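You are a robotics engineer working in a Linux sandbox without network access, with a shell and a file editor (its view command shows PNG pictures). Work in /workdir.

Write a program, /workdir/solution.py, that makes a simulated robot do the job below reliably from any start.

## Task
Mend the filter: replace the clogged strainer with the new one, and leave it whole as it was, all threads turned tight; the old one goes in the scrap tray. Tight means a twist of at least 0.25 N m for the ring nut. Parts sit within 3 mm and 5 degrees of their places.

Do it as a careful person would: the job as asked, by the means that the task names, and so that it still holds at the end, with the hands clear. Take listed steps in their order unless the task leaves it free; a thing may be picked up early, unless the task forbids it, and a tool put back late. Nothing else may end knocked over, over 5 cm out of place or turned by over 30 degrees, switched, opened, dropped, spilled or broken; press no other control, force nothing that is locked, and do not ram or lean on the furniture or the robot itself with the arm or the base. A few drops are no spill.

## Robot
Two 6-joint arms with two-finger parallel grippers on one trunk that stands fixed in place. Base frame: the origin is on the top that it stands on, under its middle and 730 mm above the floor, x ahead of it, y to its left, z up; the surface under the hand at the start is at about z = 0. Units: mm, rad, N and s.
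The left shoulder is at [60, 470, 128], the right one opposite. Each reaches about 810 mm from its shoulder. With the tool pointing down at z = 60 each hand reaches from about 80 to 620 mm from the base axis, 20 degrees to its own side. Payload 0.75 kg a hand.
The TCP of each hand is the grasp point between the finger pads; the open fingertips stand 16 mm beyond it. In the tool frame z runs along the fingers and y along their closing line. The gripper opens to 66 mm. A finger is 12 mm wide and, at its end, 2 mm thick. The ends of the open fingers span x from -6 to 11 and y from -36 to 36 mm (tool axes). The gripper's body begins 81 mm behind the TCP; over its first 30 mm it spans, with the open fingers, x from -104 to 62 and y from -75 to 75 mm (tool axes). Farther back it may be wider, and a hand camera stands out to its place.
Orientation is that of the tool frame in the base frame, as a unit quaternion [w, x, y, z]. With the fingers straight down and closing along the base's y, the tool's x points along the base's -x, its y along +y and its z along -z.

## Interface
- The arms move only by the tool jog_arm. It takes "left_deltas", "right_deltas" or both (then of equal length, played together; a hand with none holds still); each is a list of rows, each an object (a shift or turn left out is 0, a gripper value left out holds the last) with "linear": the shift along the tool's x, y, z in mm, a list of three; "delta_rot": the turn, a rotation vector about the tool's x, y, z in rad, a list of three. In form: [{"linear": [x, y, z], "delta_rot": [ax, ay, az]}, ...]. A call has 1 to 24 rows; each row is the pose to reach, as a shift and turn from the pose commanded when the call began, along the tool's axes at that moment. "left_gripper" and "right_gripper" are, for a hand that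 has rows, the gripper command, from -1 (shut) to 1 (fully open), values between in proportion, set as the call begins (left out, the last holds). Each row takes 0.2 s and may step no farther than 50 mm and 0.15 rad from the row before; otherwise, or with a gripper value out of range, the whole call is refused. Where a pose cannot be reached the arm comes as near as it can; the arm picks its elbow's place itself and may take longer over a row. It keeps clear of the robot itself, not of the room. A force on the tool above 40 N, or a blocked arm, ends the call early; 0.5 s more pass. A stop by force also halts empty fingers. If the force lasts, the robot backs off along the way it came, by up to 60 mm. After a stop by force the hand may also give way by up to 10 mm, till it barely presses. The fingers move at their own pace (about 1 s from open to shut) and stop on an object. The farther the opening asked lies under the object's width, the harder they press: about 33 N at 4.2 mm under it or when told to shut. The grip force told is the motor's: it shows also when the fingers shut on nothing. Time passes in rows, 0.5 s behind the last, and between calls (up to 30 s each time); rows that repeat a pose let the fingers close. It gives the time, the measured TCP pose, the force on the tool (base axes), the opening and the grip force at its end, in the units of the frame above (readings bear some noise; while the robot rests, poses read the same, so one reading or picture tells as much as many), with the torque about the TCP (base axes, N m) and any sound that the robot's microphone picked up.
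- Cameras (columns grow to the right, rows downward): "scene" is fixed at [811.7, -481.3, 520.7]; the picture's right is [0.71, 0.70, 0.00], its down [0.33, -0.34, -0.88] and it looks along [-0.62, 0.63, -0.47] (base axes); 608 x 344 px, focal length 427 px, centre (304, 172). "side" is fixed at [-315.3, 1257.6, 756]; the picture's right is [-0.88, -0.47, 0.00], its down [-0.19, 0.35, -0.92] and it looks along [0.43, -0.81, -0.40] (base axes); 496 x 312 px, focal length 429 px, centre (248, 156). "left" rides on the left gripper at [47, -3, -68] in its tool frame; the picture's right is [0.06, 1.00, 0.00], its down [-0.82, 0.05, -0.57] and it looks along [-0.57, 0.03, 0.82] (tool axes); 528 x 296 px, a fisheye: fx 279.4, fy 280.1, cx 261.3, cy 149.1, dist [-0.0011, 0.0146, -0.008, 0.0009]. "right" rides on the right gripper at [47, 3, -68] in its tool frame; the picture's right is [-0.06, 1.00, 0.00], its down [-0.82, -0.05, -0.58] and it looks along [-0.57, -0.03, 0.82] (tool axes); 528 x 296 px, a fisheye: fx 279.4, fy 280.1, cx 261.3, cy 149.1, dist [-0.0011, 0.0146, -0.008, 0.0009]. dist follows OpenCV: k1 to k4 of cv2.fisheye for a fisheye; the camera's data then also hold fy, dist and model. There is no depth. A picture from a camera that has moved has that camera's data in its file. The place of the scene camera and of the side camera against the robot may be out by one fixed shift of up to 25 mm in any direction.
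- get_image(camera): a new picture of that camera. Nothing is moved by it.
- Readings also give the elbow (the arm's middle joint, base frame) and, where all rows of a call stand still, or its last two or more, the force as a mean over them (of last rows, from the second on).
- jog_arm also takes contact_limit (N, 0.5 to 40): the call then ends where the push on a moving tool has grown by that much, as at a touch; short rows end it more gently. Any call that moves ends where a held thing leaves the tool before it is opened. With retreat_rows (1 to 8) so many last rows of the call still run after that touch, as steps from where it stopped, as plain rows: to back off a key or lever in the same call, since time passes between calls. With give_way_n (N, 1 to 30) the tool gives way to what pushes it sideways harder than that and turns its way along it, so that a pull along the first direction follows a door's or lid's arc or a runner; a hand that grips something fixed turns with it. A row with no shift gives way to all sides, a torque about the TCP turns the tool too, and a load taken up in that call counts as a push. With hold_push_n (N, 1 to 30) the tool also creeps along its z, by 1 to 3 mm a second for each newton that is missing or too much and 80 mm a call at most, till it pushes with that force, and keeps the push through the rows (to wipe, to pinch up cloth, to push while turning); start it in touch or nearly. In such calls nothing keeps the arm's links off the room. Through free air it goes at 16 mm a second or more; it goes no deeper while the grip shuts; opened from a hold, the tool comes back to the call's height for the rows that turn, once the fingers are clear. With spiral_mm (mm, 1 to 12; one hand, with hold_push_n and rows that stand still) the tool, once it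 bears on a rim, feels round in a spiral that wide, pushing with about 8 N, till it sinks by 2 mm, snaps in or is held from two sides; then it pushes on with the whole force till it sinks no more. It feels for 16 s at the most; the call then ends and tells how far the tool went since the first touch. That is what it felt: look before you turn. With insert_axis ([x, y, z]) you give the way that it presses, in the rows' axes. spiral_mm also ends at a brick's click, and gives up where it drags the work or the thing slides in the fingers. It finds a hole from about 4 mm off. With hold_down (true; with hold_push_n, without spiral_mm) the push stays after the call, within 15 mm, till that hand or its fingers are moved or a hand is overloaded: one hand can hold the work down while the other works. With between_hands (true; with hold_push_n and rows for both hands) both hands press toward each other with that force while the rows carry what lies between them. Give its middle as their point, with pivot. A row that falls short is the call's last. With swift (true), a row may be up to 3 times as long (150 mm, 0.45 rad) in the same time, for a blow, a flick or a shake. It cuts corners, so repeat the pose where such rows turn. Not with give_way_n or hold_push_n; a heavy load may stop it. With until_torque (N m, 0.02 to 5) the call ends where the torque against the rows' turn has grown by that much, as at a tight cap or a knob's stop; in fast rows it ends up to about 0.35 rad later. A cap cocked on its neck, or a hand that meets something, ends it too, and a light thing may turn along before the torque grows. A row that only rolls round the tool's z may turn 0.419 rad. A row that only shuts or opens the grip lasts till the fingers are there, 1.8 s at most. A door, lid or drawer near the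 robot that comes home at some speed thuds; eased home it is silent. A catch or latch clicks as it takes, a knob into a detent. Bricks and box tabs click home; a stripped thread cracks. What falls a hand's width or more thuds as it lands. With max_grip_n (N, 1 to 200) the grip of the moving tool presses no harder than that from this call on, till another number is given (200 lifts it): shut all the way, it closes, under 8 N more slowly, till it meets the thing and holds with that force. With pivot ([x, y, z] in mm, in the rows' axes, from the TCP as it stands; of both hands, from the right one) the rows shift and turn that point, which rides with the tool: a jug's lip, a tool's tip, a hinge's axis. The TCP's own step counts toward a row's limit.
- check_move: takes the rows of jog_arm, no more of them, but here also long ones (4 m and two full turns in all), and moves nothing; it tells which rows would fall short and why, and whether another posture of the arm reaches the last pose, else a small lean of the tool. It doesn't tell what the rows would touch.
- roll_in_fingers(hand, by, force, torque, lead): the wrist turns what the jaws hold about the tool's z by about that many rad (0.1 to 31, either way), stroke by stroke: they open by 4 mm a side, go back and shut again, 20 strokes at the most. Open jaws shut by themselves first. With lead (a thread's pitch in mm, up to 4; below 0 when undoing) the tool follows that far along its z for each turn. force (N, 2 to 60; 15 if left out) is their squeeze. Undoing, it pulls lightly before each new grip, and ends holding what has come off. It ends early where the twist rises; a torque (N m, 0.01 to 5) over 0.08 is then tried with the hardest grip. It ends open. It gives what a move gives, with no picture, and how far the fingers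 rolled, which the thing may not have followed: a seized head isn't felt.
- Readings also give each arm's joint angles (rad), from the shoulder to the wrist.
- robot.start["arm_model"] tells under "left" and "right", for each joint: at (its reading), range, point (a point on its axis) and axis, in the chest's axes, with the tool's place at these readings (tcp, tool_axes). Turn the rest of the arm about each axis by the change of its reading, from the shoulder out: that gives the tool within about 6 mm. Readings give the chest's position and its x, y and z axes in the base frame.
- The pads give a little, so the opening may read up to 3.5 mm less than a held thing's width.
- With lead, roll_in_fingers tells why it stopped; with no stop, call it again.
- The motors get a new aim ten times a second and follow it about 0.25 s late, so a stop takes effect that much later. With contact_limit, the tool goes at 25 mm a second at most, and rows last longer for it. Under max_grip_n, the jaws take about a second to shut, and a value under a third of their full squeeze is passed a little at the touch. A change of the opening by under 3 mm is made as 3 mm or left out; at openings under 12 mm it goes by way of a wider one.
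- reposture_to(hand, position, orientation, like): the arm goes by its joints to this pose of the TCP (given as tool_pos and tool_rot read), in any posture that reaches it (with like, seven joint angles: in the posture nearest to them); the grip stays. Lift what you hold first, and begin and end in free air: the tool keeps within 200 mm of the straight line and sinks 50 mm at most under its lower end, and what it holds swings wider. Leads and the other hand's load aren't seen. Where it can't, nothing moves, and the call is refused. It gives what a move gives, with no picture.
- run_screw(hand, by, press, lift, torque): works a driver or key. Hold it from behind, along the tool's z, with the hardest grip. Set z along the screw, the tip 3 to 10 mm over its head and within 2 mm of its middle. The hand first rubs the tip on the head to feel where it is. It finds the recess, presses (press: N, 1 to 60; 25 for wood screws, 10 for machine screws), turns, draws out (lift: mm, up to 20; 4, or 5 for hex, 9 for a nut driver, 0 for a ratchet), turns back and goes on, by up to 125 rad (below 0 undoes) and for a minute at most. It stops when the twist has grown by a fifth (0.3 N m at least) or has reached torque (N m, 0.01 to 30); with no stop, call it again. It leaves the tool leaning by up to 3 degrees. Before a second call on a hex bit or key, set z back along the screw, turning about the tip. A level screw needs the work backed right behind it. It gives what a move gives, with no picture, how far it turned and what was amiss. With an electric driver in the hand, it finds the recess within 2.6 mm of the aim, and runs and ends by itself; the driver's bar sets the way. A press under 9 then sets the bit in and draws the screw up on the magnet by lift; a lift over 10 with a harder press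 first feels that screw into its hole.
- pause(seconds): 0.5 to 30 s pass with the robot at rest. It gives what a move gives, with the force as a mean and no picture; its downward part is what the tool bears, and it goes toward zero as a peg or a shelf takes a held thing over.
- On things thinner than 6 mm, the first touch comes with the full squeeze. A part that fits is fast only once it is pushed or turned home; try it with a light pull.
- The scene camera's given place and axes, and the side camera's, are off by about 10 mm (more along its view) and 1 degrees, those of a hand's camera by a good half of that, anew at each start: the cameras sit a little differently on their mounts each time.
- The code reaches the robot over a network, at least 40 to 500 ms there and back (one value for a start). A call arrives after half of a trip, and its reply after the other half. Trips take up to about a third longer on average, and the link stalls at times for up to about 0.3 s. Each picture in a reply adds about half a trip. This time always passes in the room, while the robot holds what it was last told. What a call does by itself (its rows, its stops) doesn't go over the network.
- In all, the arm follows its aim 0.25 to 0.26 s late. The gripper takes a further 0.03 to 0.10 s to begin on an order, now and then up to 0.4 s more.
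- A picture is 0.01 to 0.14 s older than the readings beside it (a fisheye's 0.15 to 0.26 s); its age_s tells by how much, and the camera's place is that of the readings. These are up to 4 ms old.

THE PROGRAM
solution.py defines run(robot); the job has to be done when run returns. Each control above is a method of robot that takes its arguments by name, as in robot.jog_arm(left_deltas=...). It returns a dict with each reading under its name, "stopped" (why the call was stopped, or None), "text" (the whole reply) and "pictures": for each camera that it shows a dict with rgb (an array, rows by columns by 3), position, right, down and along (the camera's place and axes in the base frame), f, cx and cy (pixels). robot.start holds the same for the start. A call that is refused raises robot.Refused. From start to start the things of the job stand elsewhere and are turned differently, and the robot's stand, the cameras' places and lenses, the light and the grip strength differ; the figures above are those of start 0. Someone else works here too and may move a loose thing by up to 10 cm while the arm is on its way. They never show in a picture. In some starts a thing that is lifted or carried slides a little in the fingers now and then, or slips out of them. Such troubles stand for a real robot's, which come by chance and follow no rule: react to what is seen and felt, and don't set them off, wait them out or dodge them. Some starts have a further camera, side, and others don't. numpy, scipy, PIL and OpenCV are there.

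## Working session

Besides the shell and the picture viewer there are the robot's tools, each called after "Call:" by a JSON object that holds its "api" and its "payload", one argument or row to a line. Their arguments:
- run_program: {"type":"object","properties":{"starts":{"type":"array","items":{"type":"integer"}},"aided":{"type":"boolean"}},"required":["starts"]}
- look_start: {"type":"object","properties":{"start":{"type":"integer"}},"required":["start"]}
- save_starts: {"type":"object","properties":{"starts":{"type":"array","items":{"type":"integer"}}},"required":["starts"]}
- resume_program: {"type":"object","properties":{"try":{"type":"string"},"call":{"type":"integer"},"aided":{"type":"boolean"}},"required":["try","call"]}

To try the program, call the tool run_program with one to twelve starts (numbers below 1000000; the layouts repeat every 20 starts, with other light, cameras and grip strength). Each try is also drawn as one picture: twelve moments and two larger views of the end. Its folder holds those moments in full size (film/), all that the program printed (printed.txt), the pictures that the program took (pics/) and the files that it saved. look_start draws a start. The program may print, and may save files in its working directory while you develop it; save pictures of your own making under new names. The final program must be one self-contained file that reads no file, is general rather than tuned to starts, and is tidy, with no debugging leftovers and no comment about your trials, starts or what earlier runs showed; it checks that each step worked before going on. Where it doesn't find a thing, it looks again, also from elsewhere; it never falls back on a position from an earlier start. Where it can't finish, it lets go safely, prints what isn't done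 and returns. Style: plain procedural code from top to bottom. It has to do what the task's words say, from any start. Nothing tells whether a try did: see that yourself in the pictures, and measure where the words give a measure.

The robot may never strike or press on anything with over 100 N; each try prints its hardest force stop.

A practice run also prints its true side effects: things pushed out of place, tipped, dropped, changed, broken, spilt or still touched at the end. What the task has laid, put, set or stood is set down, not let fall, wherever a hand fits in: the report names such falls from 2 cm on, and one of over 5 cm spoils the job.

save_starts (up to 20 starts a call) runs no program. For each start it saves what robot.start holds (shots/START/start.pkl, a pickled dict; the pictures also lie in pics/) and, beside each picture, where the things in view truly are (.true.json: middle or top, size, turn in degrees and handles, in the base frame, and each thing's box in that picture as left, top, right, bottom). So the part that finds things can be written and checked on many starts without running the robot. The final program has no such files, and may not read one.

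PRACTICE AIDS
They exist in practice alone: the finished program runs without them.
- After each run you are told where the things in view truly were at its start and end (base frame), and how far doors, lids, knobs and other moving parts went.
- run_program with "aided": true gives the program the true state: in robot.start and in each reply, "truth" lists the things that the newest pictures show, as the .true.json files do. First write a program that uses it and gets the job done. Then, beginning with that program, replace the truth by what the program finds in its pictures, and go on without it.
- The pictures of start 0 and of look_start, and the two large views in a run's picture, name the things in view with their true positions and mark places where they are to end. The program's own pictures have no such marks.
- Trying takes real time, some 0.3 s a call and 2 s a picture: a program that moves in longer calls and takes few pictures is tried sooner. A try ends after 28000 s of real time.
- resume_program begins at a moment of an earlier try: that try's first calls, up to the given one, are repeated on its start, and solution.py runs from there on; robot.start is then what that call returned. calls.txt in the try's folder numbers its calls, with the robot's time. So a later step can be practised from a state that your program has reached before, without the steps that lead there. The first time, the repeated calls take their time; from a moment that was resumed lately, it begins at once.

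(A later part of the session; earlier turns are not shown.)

Call:
{"api": "run_program", "payload": {
  "starts": [80,81,82,83,84,85,86,87,88,89,90,91],
  "aided": true
}}

```text
start 80: the program ran to its end; ended at 797 s after 534 calls; force stops 0; side effects: none; picture: runs/029_start80/film.png
truly, at the start (base frame, mm): strainer middle [297.0, 187.0, 40.0], turned -54.0 degrees; swirl cap middle [375.0, 20.0, 132.0], turned -90.0 degrees; filter bowl middle [375.0, 20.0, 109.0], turned -90.0 degrees; ring nut middle [375.0, 20.0, 67.0], turned -90.0 degrees; clogged strainer middle [375.0, 20.0, 101.0], turned -90.0 degrees; scrap tray top [415.0, -195.0, 16.0], turned -90.0 degrees; scrap tray middle [415.0, -195.0, 26.0], turned -90.0 degrees; filter head middle [375.0, 20.0, 49.0], turned -90.0 degrees; water filter job board middle [355.0, 20.0, 10.0], turned -90.0 degrees; leaflet middle [637.0, 20.0, 133.0], turned -90.0 degrees
truly, at the end (base frame, mm): strainer middle [375.0, 19.0, 101.0], turned -59.0 degrees; swirl cap middle [376.0, 19.0, 132.0], turned -87.0 degrees; filter bowl middle [375.0, 20.0, 109.0], turned -98.0 degrees; ring nut middle [376.0, 19.0, 67.0], turned -88.0 degrees; clogged strainer middle [416.0, -194.0, 44.0], turned -109.0 degrees; scrap tray top [415.0, -195.0, 16.0], turned -90.0 degrees; scrap tray middle [415.0, -195.0, 26.0], turned -90.0 degrees; filter head middle [376.0, 19.0, 49.0], turned -90.0 degrees; water filter job board middle [355.0, 20.0, 10.0], turned -90.0 degrees
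9 carries; #160 slid cap [-0.4  0.3 -4.6]; #338 DROP bowl from [-100.0  158.0   97.0]; #343 found bowl 2; #343 -> bowl[-101.0  154.0   12.6] y-37 t0; #523 tight True 0.56 M0.56 in 20.52

start 81: the program ran to its end; ended at 645 s after 476 calls; force stops 0; side effects: none; picture: runs/029_start81/film.png
truly, at the start (base frame, mm): strainer middle [368.0, -5.0, 40.0], turned -143.0 degrees; swirl cap middle [275.0, -30.0, 132.0], turned -90.0 degrees; filter bowl middle [275.0, -30.0, 109.0], turned -90.0 degrees; ring nut middle [275.0, -30.0, 67.0], turned -90.0 degrees; clogged strainer middle [275.0, -30.0, 101.0], turned -90.0 degrees; scrap tray top [315.0, -245.0, 16.0], turned -90.0 degrees; filter head middle [275.0, -30.0, 49.0], turned -90.0 degrees; scrap tray middle [315.0, -245.0, 26.0], turned -90.0 degrees; water filter job board middle [255.0, -30.0, 10.0], turned -90.0 degrees; leaflet middle [537.0, -30.0, 133.0], turned -90.0 degrees
truly, at the end (base frame, mm): strainer middle [275.0, -30.0, 101.0], turned -135.0 degrees; swirl cap middle [276.0, -30.0, 132.0], turned -88.0 degrees; filter bowl middle [275.0, -31.0, 109.0], turned -91.0 degrees; ring nut middle [275.0, -30.0, 67.0], turned -110.0 degrees; clogged strainer middle [315.0, -243.0, 44.0], turned -114.0 degrees; scrap tray top [315.0, -245.0, 16.0], turned -90.0 degrees; scrap tray middle [315.0, -245.0, 26.0], turned -90.0 degrees; filter head middle [275.0, -30.0, 49.0], turned -90.0 degrees; water filter job board middle [255.0, -30.0, 10.0], turned -90.0 degrees
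6 carries; #467 tight True 0.55 M0.54 in 21.17

start 82: the program ran to its end; ended at 597 s after 472 calls; force stops 0; side effects: none; picture: runs/029_start82/film.png
truly, at the start (base frame, mm): strainer middle [296.0, 11.0, 40.0], turned -52.0 degrees; swirl cap middle [375.0, 70.0, 132.0], turned -90.0 degrees; filter bowl middle [375.0, 70.0, 109.0], turned -90.0 degrees; ring nut middle [375.0, 70.0, 67.0], turned -90.0 degrees; clogged strainer middle [375.0, 70.0, 101.0], turned -90.0 degrees; scrap tray top [415.0, -145.0, 16.0], turned -90.0 degrees; filter head middle [375.0, 70.0, 49.0], turned -90.0 degrees; scrap tray middle [415.0, -145.0, 26.0], turned -90.0 degrees; water filter job board middle [355.0, 70.0, 10.0], turned -90.0 degrees; leaflet middle [637.0, 70.0, 133.0], turned -90.0 degrees
truly, at the end (base frame, mm): strainer middle [376.0, 69.0, 101.0], turned -76.0 degrees; swirl cap middle [376.0, 69.0, 132.0], turned -68.0 degrees; filter bowl middle [375.0, 70.0, 109.0], turned -92.0 degrees; ring nut middle [375.0, 70.0, 67.0], turned -94.0 degrees; clogged strainer middle [418.0, -143.0, 44.0], turned -90.0 degrees; scrap tray top [415.0, -145.0, 16.0], turned -90.0 degrees; scrap tray middle [415.0, -145.0, 26.0], turned -90.0 degrees; filter head middle [375.0, 70.0, 49.0], turned -90.0 degrees; water filter job board middle [355.0, 70.0, 10.0], turned -90.0 degrees
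8 carries; #150 nopick cap; #154 found cap 2; #233 MOVED new [-79.0 -59.0] [-108.0   17.0] since 232; #235 nopick new; #239 found new 2; #461 tight True 0.67 M0.57 in 20.27

start 83: the program ran to its end; ended at 644 s after 479 calls; force stops 0; side effects: none; picture: runs/029_start83/film.png
truly, at the start (base frame, mm): strainer middle [299.0, 14.0, 40.0], turned -103.0 degrees; swirl cap middle [375.0, 70.0, 132.0], turned -90.0 degrees; filter bowl middle [375.0, 70.0, 109.0], turned -90.0 degrees; ring nut middle [375.0, 70.0, 67.0], turned -90.0 degrees; clogged strainer middle [375.0, 70.0, 101.0], turned -90.0 degrees; scrap tray top [415.0, -145.0, 16.0], turned -90.0 degrees; scrap tray middle [415.0, -145.0, 26.0], turned -90.0 degrees; filter head middle [375.0, 70.0, 49.0], turned -90.0 degrees; water filter job board middle [355.0, 70.0, 10.0], turned -90.0 degrees; leaflet middle [637.0, 70.0, 133.0], turned -90.0 degrees
truly, at the end (base frame, mm): strainer middle [375.0, 70.0, 101.0], turned -93.0 degrees; swirl cap middle [375.0, 71.0, 132.0], turned -78.0 degrees; filter bowl middle [376.0, 70.0, 109.0], turned -94.0 degrees; ring nut middle [375.0, 70.0, 67.0], turned -118.0 degrees; clogged strainer middle [417.0, -144.0, 44.0], turned -90.0 degrees; scrap tray top [415.0, -145.0, 16.0], turned -90.0 degrees; scrap tray middle [415.0, -145.0, 26.0], turned -90.0 degrees; filter head middle [375.0, 70.0, 49.0], turned -90.0 degrees; water filter job board middle [355.0, 70.0, 10.0], turned -90.0 degrees
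6 carries; #208 slid old [0.7 0.6 4.0]; #267 found new 2; #468 tight True 0.64 M0.56 in 20.23

start 84: the program ran to its end; ended at 1042 s after 395 calls; force stops 0; side effects: filter swirl on the floor; picture: runs/029_start84/film.png
truly, at the start (base frame, mm): strainer middle [230.0, 219.0, 40.0], turned -7.0 degrees; swirl cap middle [275.0, 20.0, 132.0], turned -90.0 degrees; filter bowl middle [275.0, 20.0, 109.0], turned -90.0 degrees; ring nut middle [275.0, 20.0, 67.0], turned -90.0 degrees; clogged strainer middle [275.0, 20.0, 101.0], turned -90.0 degrees; scrap tray top [315.0, -195.0, 16.0], turned -90.0 degrees; scrap tray middle [315.0, -195.0, 26.0], turned -90.0 degrees; filter head middle [275.0, 20.0, 49.0], turned -90.0 degrees; leaflet middle [537.0, 20.0, 133.0], turned -90.0 degrees; water filter job board middle [255.0, 20.0, 10.0], turned -90.0 degrees
truly, at the end (base frame, mm): strainer middle [230.0, 219.0, 40.0], turned -7.0 degrees; swirl cap middle [-166.0, -433.0, -718.0], turned 145.0 degrees; filter bowl middle [135.0, 139.0, 54.0], turned -99.0 degrees; ring nut middle [135.0, 139.0, 23.0], turned -55.0 degrees; clogged strainer middle [180.0, 62.0, 27.0], turned -72.0 degrees; scrap tray top [315.0, -195.0, 16.0], turned -90.0 degrees; scrap tray middle [315.0, -195.0, 26.0], turned -90.0 degrees; filter head middle [275.0, 20.0, 49.0], turned -90.0 degrees; water filter job board middle [255.0, 20.0, 10.0], turned -90.0 degrees
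Could not put the clogged strainer in the scrap tray and refit the filter with the new one: the swirl cap was not found
Could not put the clogged strainer in the scrap tray and refit the filter with the new one: the swirl cap was not found
Could not put the clogged strainer in the scrap tray and refit the filter with the new one: the swirl cap was not found
Could not put the clogged strainer in the scrap tray and refit the filter with the new one: the swirl cap was not found
Not done: put the clogged strainer in the scrap tray and refit the filter with the new one; tighten the ring nut
5 carries; #114 slid bowl None; #116 MOVED cap [-448.0 -465.0] [-419.0 -452.0] since 115; #116 slid bowl [ -0.2  -0.1 -37.1]; #117 MOVED cap [-419.0 -452.0] [-441.0 -453.0] since 116; #132 nopick cap; #199 nopick cap; #266 nopick cap; #333 nopick cap

start 85: the program ran to its end; ended at 617 s after 446 calls; force stops 0; side effects: none; picture: runs/029_start85/film.png
truly, at the start (base frame, mm): strainer middle [242.0, 124.0, 40.0], turned -46.0 degrees; swirl cap middle [275.0, -30.0, 132.0], turned -90.0 degrees; filter bowl middle [275.0, -30.0, 109.0], turned -90.0 degrees; ring nut middle [275.0, -30.0, 67.0], turned -90.0 degrees; clogged strainer middle [275.0, -30.0, 101.0], turned -90.0 degrees; scrap tray top [315.0, -245.0, 16.0], turned -90.0 degrees; filter head middle [275.0, -30.0, 49.0], turned -90.0 degrees; water filter job board middle [255.0, -30.0, 10.0], turned -90.0 degrees; scrap tray middle [315.0, -245.0, 26.0], turned -90.0 degrees; leaflet middle [543.0, -20.0, 133.0], turned -90.0 degrees
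truly, at the end (base frame, mm): strainer middle [275.0, -30.0, 101.0], turned -51.0 degrees; swirl cap middle [276.0, -30.0, 132.0], turned -90.0 degrees; filter bowl middle [275.0, -31.0, 109.0], turned -91.0 degrees; ring nut middle [275.0, -31.0, 67.0], turned -106.0 degrees; clogged strainer middle [317.0, -244.0, 44.0], turned -113.0 degrees; scrap tray top [315.0, -245.0, 16.0], turned -90.0 degrees; scrap tray middle [315.0, -245.0, 26.0], turned -90.0 degrees; filter head middle [275.0, -31.0, 49.0], turned -90.0 degrees; water filter job board middle [255.0, -30.0, 10.0], turned -90.0 degrees
6 carries; #435 tight True 0.67 M0.51 in 21.54

start 86: the program ran to its end; ended at 628 s after 452 calls; force stops 0; side effects: none; picture: runs/029_start86/film.png
truly, at the start (base frame, mm): strainer middle [364.0, 204.0, 40.0], turned -144.0 degrees; swirl cap middle [325.0, 20.0, 132.0], turned -90.0 degrees; filter bowl middle [325.0, 20.0, 109.0], turned -90.0 degrees; ring nut middle [325.0, 20.0, 67.0], turned -90.0 degrees; clogged strainer middle [325.0, 20.0, 101.0], turned -90.0 degrees; scrap tray top [365.0, -195.0, 16.0], turned -90.0 degrees; scrap tray middle [365.0, -195.0, 26.0], turned -90.0 degrees; filter head middle [325.0, 20.0, 49.0], turned -90.0 degrees; water filter job board middle [305.0, 20.0, 10.0], turned -90.0 degrees; leaflet middle [587.0, 20.0, 133.0], turned -90.0 degrees
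truly, at the end (base frame, mm): strainer middle [325.0, 19.0, 101.0], turned -162.0 degrees; swirl cap middle [325.0, 19.0, 132.0], turned -73.0 degrees; filter bowl middle [325.0, 20.0, 109.0], turned -89.0 degrees; ring nut middle [325.0, 20.0, 67.0], turned -92.0 degrees; clogged strainer middle [367.0, -195.0, 44.0], turned -109.0 degrees; scrap tray top [365.0, -195.0, 16.0], turned -90.0 degrees; scrap tray middle [365.0, -195.0, 26.0], turned -90.0 degrees; filter head middle [325.0, 20.0, 49.0], turned -90.0 degrees; water filter job board middle [305.0, 20.0, 10.0], turned -90.0 degrees
6 carries; #441 tight True 0.62 M0.52 in 19.76

start 87: the program ran to its end; ended at 741 s after 428 calls; force stops 0; side effects: none; picture: runs/029_start87/film.png
truly, at the start (base frame, mm): strainer middle [397.0, 154.0, 40.0], turned 137.0 degrees; swirl cap middle [375.0, 20.0, 132.0], turned -90.0 degrees; filter bowl middle [375.0, 20.0, 109.0], turned -90.0 degrees; ring nut middle [375.0, 20.0, 67.0], turned -90.0 degrees; clogged strainer middle [375.0, 20.0, 101.0], turned -90.0 degrees; scrap tray top [415.0, -195.0, 16.0], turned -90.0 degrees; scrap tray middle [415.0, -195.0, 26.0], turned -90.0 degrees; filter head middle [375.0, 20.0, 49.0], turned -90.0 degrees; water filter job board middle [355.0, 20.0, 10.0], turned -90.0 degrees; leaflet middle [637.0, 20.0, 133.0], turned -90.0 degrees
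truly, at the end (base frame, mm): strainer middle [375.0, 20.0, 101.0], turned 118.0 degrees; swirl cap middle [375.0, 19.0, 132.0], turned -88.0 degrees; filter bowl middle [375.0, 20.0, 109.0], turned -92.0 degrees; ring nut middle [375.0, 20.0, 67.0], turned -106.0 degrees; clogged strainer middle [417.0, -193.0, 44.0], turned -91.0 degrees; scrap tray top [415.0, -195.0, 16.0], turned -90.0 degrees; scrap tray middle [415.0, -195.0, 26.0], turned -90.0 degrees; filter head middle [375.0, 20.0, 49.0], turned -90.0 degrees; water filter job board middle [355.0, 20.0, 10.0], turned -90.0 degrees
6 carries; #417 tight True 0.68 M0.60 in 19.97

start 88: the program ran to its end; ended at 717 s after 487 calls; force stops 0; side effects: none; picture: runs/029_start88/film.png
truly, at the start (base frame, mm): strainer middle [324.0, 172.0, 40.0], turned -21.0 degrees; swirl cap middle [375.0, 20.0, 132.0], turned -90.0 degrees; filter bowl middle [375.0, 20.0, 109.0], turned -90.0 degrees; ring nut middle [375.0, 20.0, 67.0], turned -90.0 degrees; clogged strainer middle [375.0, 20.0, 101.0], turned -90.0 degrees; scrap tray top [415.0, -195.0, 16.0], turned -90.0 degrees; filter head middle [375.0, 20.0, 49.0], turned -90.0 degrees; scrap tray middle [415.0, -195.0, 26.0], turned -90.0 degrees; water filter job board middle [355.0, 20.0, 10.0], turned -90.0 degrees; leaflet middle [640.0, -1.0, 133.0], turned -91.0 degrees
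truly, at the end (base frame, mm): strainer middle [376.0, 20.0, 101.0], turned -28.0 degrees; swirl cap middle [376.0, 19.0, 132.0], turned -89.0 degrees; filter bowl middle [375.0, 21.0, 109.0], turned -91.0 degrees; ring nut middle [375.0, 20.0, 67.0], turned -99.0 degrees; clogged strainer middle [416.0, -194.0, 44.0], turned -89.0 degrees; scrap tray top [415.0, -195.0, 16.0], turned -90.0 degrees; scrap tray middle [415.0, -195.0, 26.0], turned -90.0 degrees; filter head middle [375.0, 20.0, 49.0], turned -90.0 degrees
7 carries; #168 nopick cap; #172 found cap 2; #476 tight True 0.66 M0.64 in 19.89

start 89: the program ran to its end; ended at 727 s after 467 calls; force stops 0; side effects: none; picture: runs/029_start89/film.png
truly, at the start (base frame, mm): strainer middle [307.0, 85.0, 40.0], turned -106.0 degrees; swirl cap middle [275.0, -30.0, 132.0], turned -90.0 degrees; filter bowl middle [275.0, -30.0, 109.0], turned -90.0 degrees; ring nut middle [275.0, -30.0, 67.0], turned -90.0 degrees; clogged strainer middle [275.0, -30.0, 101.0], turned -90.0 degrees; scrap tray top [315.0, -245.0, 16.0], turned -90.0 degrees; scrap tray middle [315.0, -245.0, 26.0], turned -90.0 degrees; filter head middle [275.0, -30.0, 49.0], turned -90.0 degrees; water filter job board middle [255.0, -30.0, 10.0], turned -90.0 degrees; leaflet middle [537.0, -30.0, 133.0], turned -90.0 degrees
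truly, at the end (base frame, mm): strainer middle [276.0, -30.0, 101.0], turned -116.0 degrees; swirl cap middle [276.0, -29.0, 132.0], turned -112.0 degrees; filter bowl middle [276.0, -30.0, 109.0], turned -96.0 degrees; ring nut middle [275.0, -30.0, 67.0], turned -113.0 degrees; clogged strainer middle [317.0, -243.0, 44.0], turned -113.0 degrees; scrap tray top [315.0, -245.0, 16.0], turned -90.0 degrees; scrap tray middle [315.0, -245.0, 26.0], turned -90.0 degrees; filter head middle [275.0, -30.0, 49.0], turned -90.0 degrees; water filter job board middle [255.0, -30.0, 10.0], turned -90.0 degrees
6 carries; #456 tight True 0.56 M0.50 in 20.18

start 90: the program ran to its end; ended at 637 s after 455 calls; force stops 0; side effects: none; picture: runs/029_start90/film.png
truly, at the start (base frame, mm): strainer middle [198.0, 169.0, 40.0], turned -135.0 degrees; swirl cap middle [275.0, 20.0, 132.0], turned -90.0 degrees; filter bowl middle [275.0, 20.0, 109.0], turned -90.0 degrees; ring nut middle [275.0, 20.0, 67.0], turned -90.0 degrees; clogged strainer middle [275.0, 20.0, 101.0], turned -90.0 degrees; scrap tray top [315.0, -195.0, 16.0], turned -90.0 degrees; scrap tray middle [315.0, -195.0, 26.0], turned -90.0 degrees; filter head middle [275.0, 20.0, 49.0], turned -90.0 degrees; leaflet middle [537.0, 20.0, 133.0], turned -90.0 degrees; water filter job board middle [255.0, 20.0, 10.0], turned -90.0 degrees
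truly, at the end (base frame, mm): strainer middle [275.0, 20.0, 101.0], turned -132.0 degrees; swirl cap middle [275.0, 20.0, 132.0], turned -89.0 degrees; filter bowl middle [275.0, 21.0, 109.0], turned -87.0 degrees; ring nut middle [275.0, 21.0, 67.0], turned -71.0 degrees; clogged strainer middle [316.0, -194.0, 44.0], turned -111.0 degrees; scrap tray top [315.0, -195.0, 16.0], turned -90.0 degrees; scrap tray middle [315.0, -195.0, 26.0], turned -90.0 degrees; filter head middle [275.0, 21.0, 49.0], turned -90.0 degrees; water filter job board middle [255.0, 20.0, 10.0], turned -90.0 degrees
6 carries; #444 tight True 0.60 M0.59 in 21.91

start 91: the program ran to its end; ended at 655 s after 448 calls; force stops 0; side effects: none; picture: runs/029_start91/film.png
truly, at the start (base frame, mm): strainer middle [465.0, -91.0, 40.0], turned -34.0 degrees; swirl cap middle [375.0, -80.0, 132.0], turned -90.0 degrees; filter bowl middle [375.0, -80.0, 109.0], turned -90.0 degrees; ring nut middle [375.0, -80.0, 67.0], turned -90.0 degrees; clogged strainer middle [375.0, -80.0, 101.0], turned -90.0 degrees; scrap tray top [415.0, -295.0, 16.0], turned -90.0 degrees; filter head middle [375.0, -80.0, 49.0], turned -90.0 degrees; water filter job board middle [355.0, -80.0, 10.0], turned -90.0 degrees; scrap tray middle [415.0, -295.0, 26.0], turned -90.0 degrees; leaflet middle [637.0, -80.0, 133.0], turned -90.0 degrees
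truly, at the end (base frame, mm): strainer middle [375.0, -80.0, 101.0], turned -27.0 degrees; swirl cap middle [375.0, -80.0, 132.0], turned -91.0 degrees; filter bowl middle [375.0, -80.0, 109.0], turned -90.0 degrees; ring nut middle [375.0, -80.0, 67.0], turned -107.0 degrees; clogged strainer middle [416.0, -295.0, 44.0], turned -113.0 degrees; scrap tray top [415.0, -295.0, 16.0], turned -90.0 degrees; scrap tray middle [415.0, -295.0, 26.0], turned -90.0 degrees; filter head middle [375.0, -80.0, 49.0], turned -90.0 degrees; water filter job board middle [355.0, -80.0, 10.0], turned -90.0 degrees
6 carries; #439 tight True 0.57 M0.47 in 21.25
```

```bash
cd /workdir; grep -n "" runs/029_start84/log.txt | awk -F'#' '{split($2,a," "); if (a[1]>=20 && a[1]<=134) print}' | cut -c1-200
```

```text
24:#20   mv l 10 at [-57.1 238.0 238.5] miss [-1.2 -0.3  0.6] 0.2 w 66.0 Fz -2.6 
25:#21 look 7 l True at [-56.8 238.0 237.0] corr [ 0.3 -0.0 -1.5] [-0.1  0.0 -0.1]
26:#21 spot new True [-45.1 200.0  12.5] new[-45.0 199.0  12.5] y-7 t0
27:#22   mv l 6 at [-75.5 246.1 161.7] miss [-0.4 -0.5  0.0] 0.2 w 66.0 Fz 2.6 
28:#23 look 8 l True at [-75.6 245.8 161.4] corr [-0.1 -0.3 -0.3] [-0.0  0.0 -0.0]
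29:#23 spot new True [-44.9 199.6  11.8] new[-45.0 199.0  12.5] y-7 t0
30:#23 checkpoint 1
31:#23 STEP 1
32:#24   mv l 14 at [-30.6  64.3 122.4] miss [-1.3  0.7  0.4] 0.3 w 66.0 Fz -1.9 
33:#25 look 9 l True at [-30.3  65.0 121.6] corr [ 0.3  0.7 -0.8] [-0.0  0.0  0.0]
34:#25 spot bowl True [-0.2  0.4 57.4] bowl[ 0.0  0.0 56.6] y-90 t0
35:#25 nut_height 57.4281988965227 bowl[ 0.0  0.0 56.6] y-90 t0
36:#26   mv l 5 at [  0.4   1.3 118.7] miss [0.4 1.3 0.7] 0.3 w 66.0 Fz -2.9 
37:#27 look 10 l True at [  0.6   1.1 118.3] corr [ 0.2 -0.2 -0.3] [0.0 0.1 0.0]
38:#29   mv l 1 at [  0.8   0.6 108.1] miss [0.9 0.4 2.1] 0.5 w 66.0 Fz 3.8 
39:#30   mv l 2 at [ 0.1 -0.6 87.6] miss [ 0.1 -0.6  1.6] 0.1 w 66.0 Fz 0.7 
40:#31   mv l 1 at [ 0.5 -0.6 84.2] miss [ 0.6 -0.3 -0.2] 0.4 w 66.0 Fz 4.2 
41:#33 unscrewed q5 -2.59 lag [-0.7  0.2  0.3  4.9 -3.3 -9.7] M -0.05 at [-0.3 -0.4 84.3] w 57.3 bowl[ 0.0  0.0 58.6] y-153 t0 glass[ 0.0  0.0 67.0] y-90 t0
42:#36   mv l 2 at [ -0.4   0.1 110.1] miss [-0.4  0.1  0.1] 0.3 w 66.0 Fz -5.4 
43:#38   mv l 1 at [ -0.4  -0.1 107.0] miss [-0.4 -0.2  1.0] 0.5 w 66.0 Fz -0.6 
44:#39   mv l 2 at [ 1.4  0.0 87.6] miss [1.4 0.0 1.6] 0.4 w 66.0 Fz 4.2 
45:#40   mv l 1 at [ 0.8  0.7 82.0] miss [ 0.6  1.0 -2.4] 0.6 w 66.0 Fz 0.2 
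46:#41   mv l 1 at [-1.2 -0.1 81.9] miss [-1.0 -0.1 -2.0] 0.3 w 66.0 Fz -1.5 
47:#42   mv l 1 at [ 0.1  0.7 82.4] miss [ 0.2  0.6 -2.4] 0.2 w 66.0 Fz -4.6 
48:#44 unscrewed q5 -2.59 lag [ -1.2   2.4   1.3   4.9   0.4 -11.6] M -0.02 at [ 0.0  0.1 84.0] w 57.3 bowl[ 0.0  0.0 60.6] y145 t0 glass[ 0.0  0.0 67.0] y-90 t0
49:#47   mv l 2 at [ -0.0   0.2 109.1] miss [-0.0  0.2 -0.9] 0.1 w 66.0 Fz -6.3 
50:#49   mv l 2 at [ 0.1 -0.1 86.6] miss [ 0.1 -0.1  0.6] 0.3 w 66.0 Fz 3.4 
51:#50   mv l 1 at [ 0.0  0.2 84.4] miss [0.0 0.2 0.5] 0.3 w 66.0 Fz 3.5 
52:#52 unscrewed q5 -2.59 lag [ -0.3   1.1   0.6   1.3  -1.2 -11.4] M -0.06 at [-0.1  0.2 85.2] w 57.0 bowl[ 0.0  0.0 61.6] y82 t0 glass[ 0.0  0.0 67.0] y-90 t0
53:#55   mv l 2 at [  0.1   0.3 111.3] miss [0.1 0.3 1.3] 0.2 w 66.0 Fz -2.7 
54:#57   mv l 1 at [ -0.5   0.7 106.9] miss [-0.4  0.6  0.8] 0.7 w 66.0 Fz 4.0 
55:#58   mv l 2 at [-0.1 -0.5 87.1] miss [-0.1 -0.5  1.1] 0.2 w 66.0 Fz 3.8 
56:#59   mv l 1 at [ 0.3 -1.1 83.4] miss [ 0.5 -0.8 -0.9] 0.3 w 66.0 Fz 4.6 
57:#60   mv l 1 at [-0.0  0.0 83.2] miss [ 0.2  0.1 -0.8] 0.2 w 66.0 Fz -1.7 
58:#62 unscrewed q5 -2.59 lag [-0.6 -1.3  1.5 -0.2 -3.1 -9.9] M -0.05 at [ 0.2  0.4 83.0] w 56.4 bowl[ 0.0  0.0 63.6] y18 t1 glass[ 0.0  0.0 67.0] y-90 t0
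59:#65   mv l 2 at [  0.4  -0.6 109.8] miss [ 0.4 -0.6 -0.2] 0.2 w 66.0 Fz -4.0 
60:#67   mv l 2 at [ 1.0 -0.3 86.3] miss [ 1.0 -0.3  0.3] 0.4 w 66.0 Fz 4.1 
61:#68   mv l 1 at [ 0.5  0.8 82.9] miss [ 0.5  0.8 -1.1] 0.3 w 66.0 Fz 1.1 
62:#70 unscrewed q5 -2.60 lag [ 1.3  0.8  0.1  0.8  2.8 -4.0] M -0.01 at [ 0.0 -0.1 83.3] w 55.8 bowl[ 0.0  0.0 64.6] y-45 t0 glass[ 0.0  0.0 67.0] y-90 t0
63:#73   mv l 2 at [  0.0  -0.1 109.1] miss [ 0.0 -0.1 -0.9] 0.3 w 65.7 Fz -4.9 
64:#76   mv l 1 at [  0.3  -0.6 109.8] miss [ 0.3 -0.6 -0.2] 0.2 w 65.7 Fz -0.2 
65:#78   mv l 1 at [  0.5  -0.1 118.1] miss [ 0.5 -0.1  0.1] 0.3 w 65.7 Fz -4.9 
66:#79   mv l 5 at [-29.1  63.0 122.9] miss [ 0.3 -0.5  0.9] 0.1 w 65.7 Fz 1.0 
67:#80   mv l 2 at [-29.2  63.1 123.0] miss [ 0.2 -0.4  1.0] 0.1 w 65.7 Fz 0.1 
68:#81 look 11 l True at [-29.3  63.2 123.1] corr [-0.1  0.1  0.1] [0.0 0.0 0.0]
69:#81 spot bowl True [ 0.4  0.1 63.0] bowl[ 0.0  0.0 63.6] y-45 t0
70:#81 nut_height 63.03694213591963 bowl[ 0.0  0.0 63.6] y-45 t0
71:#81 checkpoint 2
72:#81 STEP 2
73:#81 checkpoint 2
74:#81 CARRY bowl (0, 0)
75:#81 pick left bowl lean 10
76:#82   mv l 8 at [-22.8  49.3 221.3] miss [-0.2 -0.3 -1.4] 0.3 w 65.7 Fz -5.7 
77:#83 look 12 l True at [-22.6  49.3 221.4] corr [ 0.2 -0.0  0.1] [0.0 0.0 0.0]
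78:#83 spot bowl True [ 0.3  0.1 61.7] bowl[ 0.0  0.0 63.6] y-45 t0
79:#84   mv l 5 at [-12.7  28.4 175.4] miss [ 0.3 -0.3 -0.1] 0.2 w 65.7 Fz 4.1 
80:#85 look 13 l True at [-12.5  28.4 175.5] corr [ 0.2 -0.0  0.0] [-0.0  0.0  0.0]
81:#85 spot bowl True [-0.1  0.5 63.4] bowl[ 0.0  0.0 63.6] y-45 t0
82:#86   mv l 5 at [  0.7   1.2 121.7] miss [ 1.1 -0.0  1.8] 0.2 w 65.7 Fz 0.6 
83:#87   mv l 1 at [  1.8  -1.1 116.0] miss [ 1.8 -1.4  2.1] 1.0 w 65.7 Fz 0.9 
84:#88   mv l 1 at [ -0.5   0.3 112.1] miss [-0.4  0.1 -1.4] 0.3 w 65.7 Fz 3.1 
85:#89   mv l 1 at [  0.3   1.8 111.6] miss [ 0.4  1.4 -2.0] 0.4 w 65.7 Fz -1.2 
86:#90   mv l 1 at [  0.4   1.1 113.2] miss [0.4 0.9 0.0] 0.2 w 65.7 Fz -5.1 
87:#91   mv l 1 at [  0.1   0.2 114.9] miss [0.2 0.0 0.9] 0.2 w 65.7 Fz -5.5 
88:#92 look 14 l True at [  0.3   0.1 114.8] corr [ 0.2 -0.1 -0.1] [-0.0  0.1  0.0]
89:#92 spot bowl True [-0.0  0.5 63.9] bowl[ 0.0  0.0 63.6] y-45 t0
90:#94   mv l 1 at [  0.2   0.4 117.6] miss [-0.1  0.5 -0.7] 0.3 w 41.7 Fz -4.6 bowl[ 0.0  0.0 63.6] y-45 t0
91:#95   mv l 1 at [  0.4   0.5 119.5] miss [ 0.1  0.6 -1.1] 0.3 w 41.7 Fz -6.9 bowl[ 0.0  0.0 63.6] y-45 t0
92:#96   mv l 1 at [  0.5   0.4 122.9] miss [0.2 0.6 0.4] 0.1 w 41.7 Fz -4.5 bowl[ 0.0  0.0 64.6] y-45 t0
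93:#97   mv l 1 at [  0.7  -0.4 126.5] miss [ 0.4 -0.3  0.6] 0.2 w 41.7 Fz -5.9 bowl[ 1.0 -1.0 68.6] y-45 t0
94:#98   mv l 1 at [  0.4  -0.2 127.9] miss [ 0.1 -0.1 -1.6] 0.1 w 41.7 Fz -6.6 bowl[ 0.0  0.0 69.6] y-45 t0
95:#99   mv l 1 at [ -1.1  -0.3 131.2] miss [-1.3 -0.1  0.3] 0.2 w 41.7 Fz -7.3 bowl[-1.0 -1.0 72.6] y-45 t0
96:#100   mv l 1 at [  0.2   0.3 134.4] miss [-0.1  0.5  0.2] 0.2 w 41.7 Fz -7.0 bowl[ 0.0  0.0 76.6] y-45 t0
97:#101   mv l 1 at [  0.6  -0.3 138.2] miss [ 0.3 -0.2  0.8] 0.1 w 41.7 Fz -6.7 bowl[ 0.0 -1.0 79.6] y-45 t0
98:#102   mv l 1 at [ -0.1   0.5 144.0] miss [-0.4  0.6 -0.2] 0.2 w 41.7 Fz -7.4 bowl[ 0.0  0.0 85.6] y-45 t0
99:#103   mv l 1 at [  0.0   0.1 149.7] miss [-0.2  0.3 -0.3] 0.3 w 41.7 Fz -7.3 bowl[ 0.0  0.0 91.6] y-45 t0
100:#104   mv l 1 at [  1.2   0.1 156.1] miss [0.9 0.2 0.4] 0.4 w 41.7 Fz -6.2 bowl[ 1.0  0.0 97.6] y-45 t0
101:#105   mv l 1 at [  0.3  -0.4 162.6] miss [ 0.1 -0.2  0.5] 0.2 w 41.7 Fz -6.3 bowl[  0.0  -1.0 104.6] y-45 t0
102:#106   mv l 1 at [  0.2  -0.3 169.7] miss [-0.1 -0.2  1.1] 0.2 w 42.9 Fz -6.3 bowl[  0.0  -1.0 103.6] y-44 t0
103:#107   mv l 1 at [ -0.8   0.2 176.9] miss [-1.1  0.3  1.2] 0.3 w 41.4 Fz -6.6 bowl[-1.0  0.0 78.6] y-42 t0
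104:#108   mv l 1 at [  0.4   0.2 183.1] miss [0.1 0.3 0.2] 0.2 w 41.4 Fz -5.4 bowl[ 0.0  0.0 84.6] y-42 t0
105:#109   mv l 1 at [  0.6  -0.1 189.8] miss [0.3 0.0 0.6] 0.2 w 41.4 Fz -2.7 bowl[ 0.0 -1.0 91.6] y-42 t0
106:#110   mv l 1 at [  0.5  -0.3 196.0] miss [ 0.2 -0.1  0.2] 0.3 w 41.4 Fz -5.9 bowl[ 0.0 -1.0 97.6] y-42 t0
107:#111   mv l 1 at [ -0.3   0.0 202.6] miss [-0.5  0.2  0.6] 0.5 w 41.4 Fz -5.9 bowl[  0.0  -1.0 104.6] y-42 t0
108:#112   mv l 1 at [  0.3   0.2 207.0] miss [ 0.0  0.4 -1.7] 0.3 w 41.4 Fz -2.6 bowl[  0.0   0.0 108.6] y-41 t0
109:#113   mv l 1 at [  0.1   0.3 210.6] miss [-0.2  0.4 -1.7] 0.2 w 41.4 Fz -6.4 bowl[  0.0   0.0 112.6] y-42 t0
110:#114 look 15 l True at [  0.4   0.2 210.6] corr [ 0.3 -0.0  0.0] [0.0 0.0 0.0]
111:#114 EVENT slid bowl None
112:#114 hold bowl prior [  0.1   1.1 152.5] [ 0.0 -0.1] seen None bowl[  0.0   0.0 112.6] y-42 t0
113:#115 jog_arm >> ['heard: thud, thud'] None
114:#115   mv l 21 at [-137.5  120.2  156.2] miss [ 2.3  1.1 -0.9] 0.4 w 41.4 Fz 3.5 bowl[-138.0  119.0   58.6] y-54 t0
115:#116 EVENT MOVED cap [-448.0 -465.0] [-419.0 -452.0] since 115
116:#116 look 16 l True at [-138.0  120.1  156.0] corr [-0.5 -0.1 -0.1] [-0.0 -0.0  0.0]
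117:#116 EVENT slid bowl [ -0.2  -0.1 -37.1]
118:#116 hold bowl prior [-138.0  120.6   97.9] [-0.2  0.3] seen (array([-138.2,  120.5,   60.8]), array([-0.2,  0.7])) bowl[-138.0  119.0   58.6] y-54 t0
119:#117 EVENT MOVED cap [-419.0 -452.0] [-441.0 -453.0] since 116
120:#117   mv l 3 at [-139.1  119.2  112.3] miss [ 0.6  0.9 -0.9] 0.1 w 41.4 Fz 4.0 bowl[-140.0  120.0   14.6] y-55 t1
121:#118   mv l 1 at [-139.2  119.1  108.5] miss [-0.0 -0.3  0.0] 0.1 w 41.4 Fz 3.3 bowl[-140.0  121.0   12.6] y-55 t0
122:#119   mv l 1 at [-139.1  118.3  104.9] miss [ 0.6 -0.0 -0.6] 0.3 w 41.4 Fz 3.0 bowl[-140.0  120.0   12.6] y-55 t0
123:#120   mv l 1 at [-140.3  119.2   99.5] miss [-0.6  0.8 -2.4] 0.2 w 41.4 Fz 2.3 bowl[-140.0  120.0   12.6] y-55 t0
124:#121   mv l 1 at [-139.4  117.8   99.7] miss [ 0.3 -0.5  3.2] 0.5 w 41.4 Fz 14.4 bowl[-140.0  120.0   12.6] y-55 t0
125:#122   mv l 1 at [-139.3  117.6   99.8] miss [ 0.4 -0.7  3.1] 0.7 w 41.4 Fz 16.3 bowl[-140.0  119.0   12.6] y-55 t0
126:#123   mv l 1 at [-139.7  118.8   99.2] miss [-0.1  0.5  2.4] 0.5 w 41.4 Fz 17.5 bowl[-140.0  119.0   12.6] y-55 t0
127:#123 put bowl 2.011647957686506 bowl[-140.0  119.0   12.6] y-55 t0
128:#126   mv l 7 at [-143.0  134.4  193.5] miss [-0.2  0.9  0.6] 0.3 w 66.0 Fz -5.5 
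129:#127   mv l 3 at [-150.0  170.5  206.6] miss [ 0.6  0.0 -0.5] 0.2 w 66.0 Fz 1.7 
130:#128 look 17 l True at [-150.3  170.6  206.4] corr [-0.3  0.1 -0.3] [-0.0 -0.0 -0.0]
131:#128 spot bowl True [-140.0  119.7   11.9] bowl[-140.0  119.0   12.6] y-55 t0
132:#128 checkpoint 2
133:#128 CARRY cap (0, 0)
134:#128 pick left cap lean 10
135:#129   mv l 15 at [ -7.4  21.2 196.6] miss [2.0 1.0 0.6] 0.1 w 50.1 Fz -3.7 
136:#130 look 18 l True at [ -7.1  21.0 196.8] corr [ 0.2 -0.2  0.2] [0.0 0.0 0.0]
137:#130 spot cap False [  0.0   0.0 120.0] cap[-441.0 -453.0 -730.0] y145 t0
138:#131   mv l 3 at [ -3.8   8.7 170.5] miss [-0.1  0.5  1.0] 0.2 w 50.1 Fz 3.5 
139:#132 look 19 l True at [ -3.7   8.5 170.5] corr [ 0.1 -0.1 -0.0] [0.0 0.0 0.0]
140:#132 spot cap False [  0.0   0.0 120.0] cap[-441.0 -453.0 -730.0] y145 t0
141:#132 EVENT nopick cap
142:#132 find cap [  0.0   0.0 120.0]
143:#133   mv l 9 at [-40.7  87.9 237.8] miss [-0.1  0.7 -0.2] 0.3 w 66.0 Fz 0.7 
144:#134 look 20 l True at [-40.7  88.2 237.9] corr [-0.1  0.3  0.1] [ 0.0 -0.0  0.0]
145:#134 spot cap False [  0.0   0.0 120.0] cap[-441.0 -453.0 -730.0] y145 t0
```

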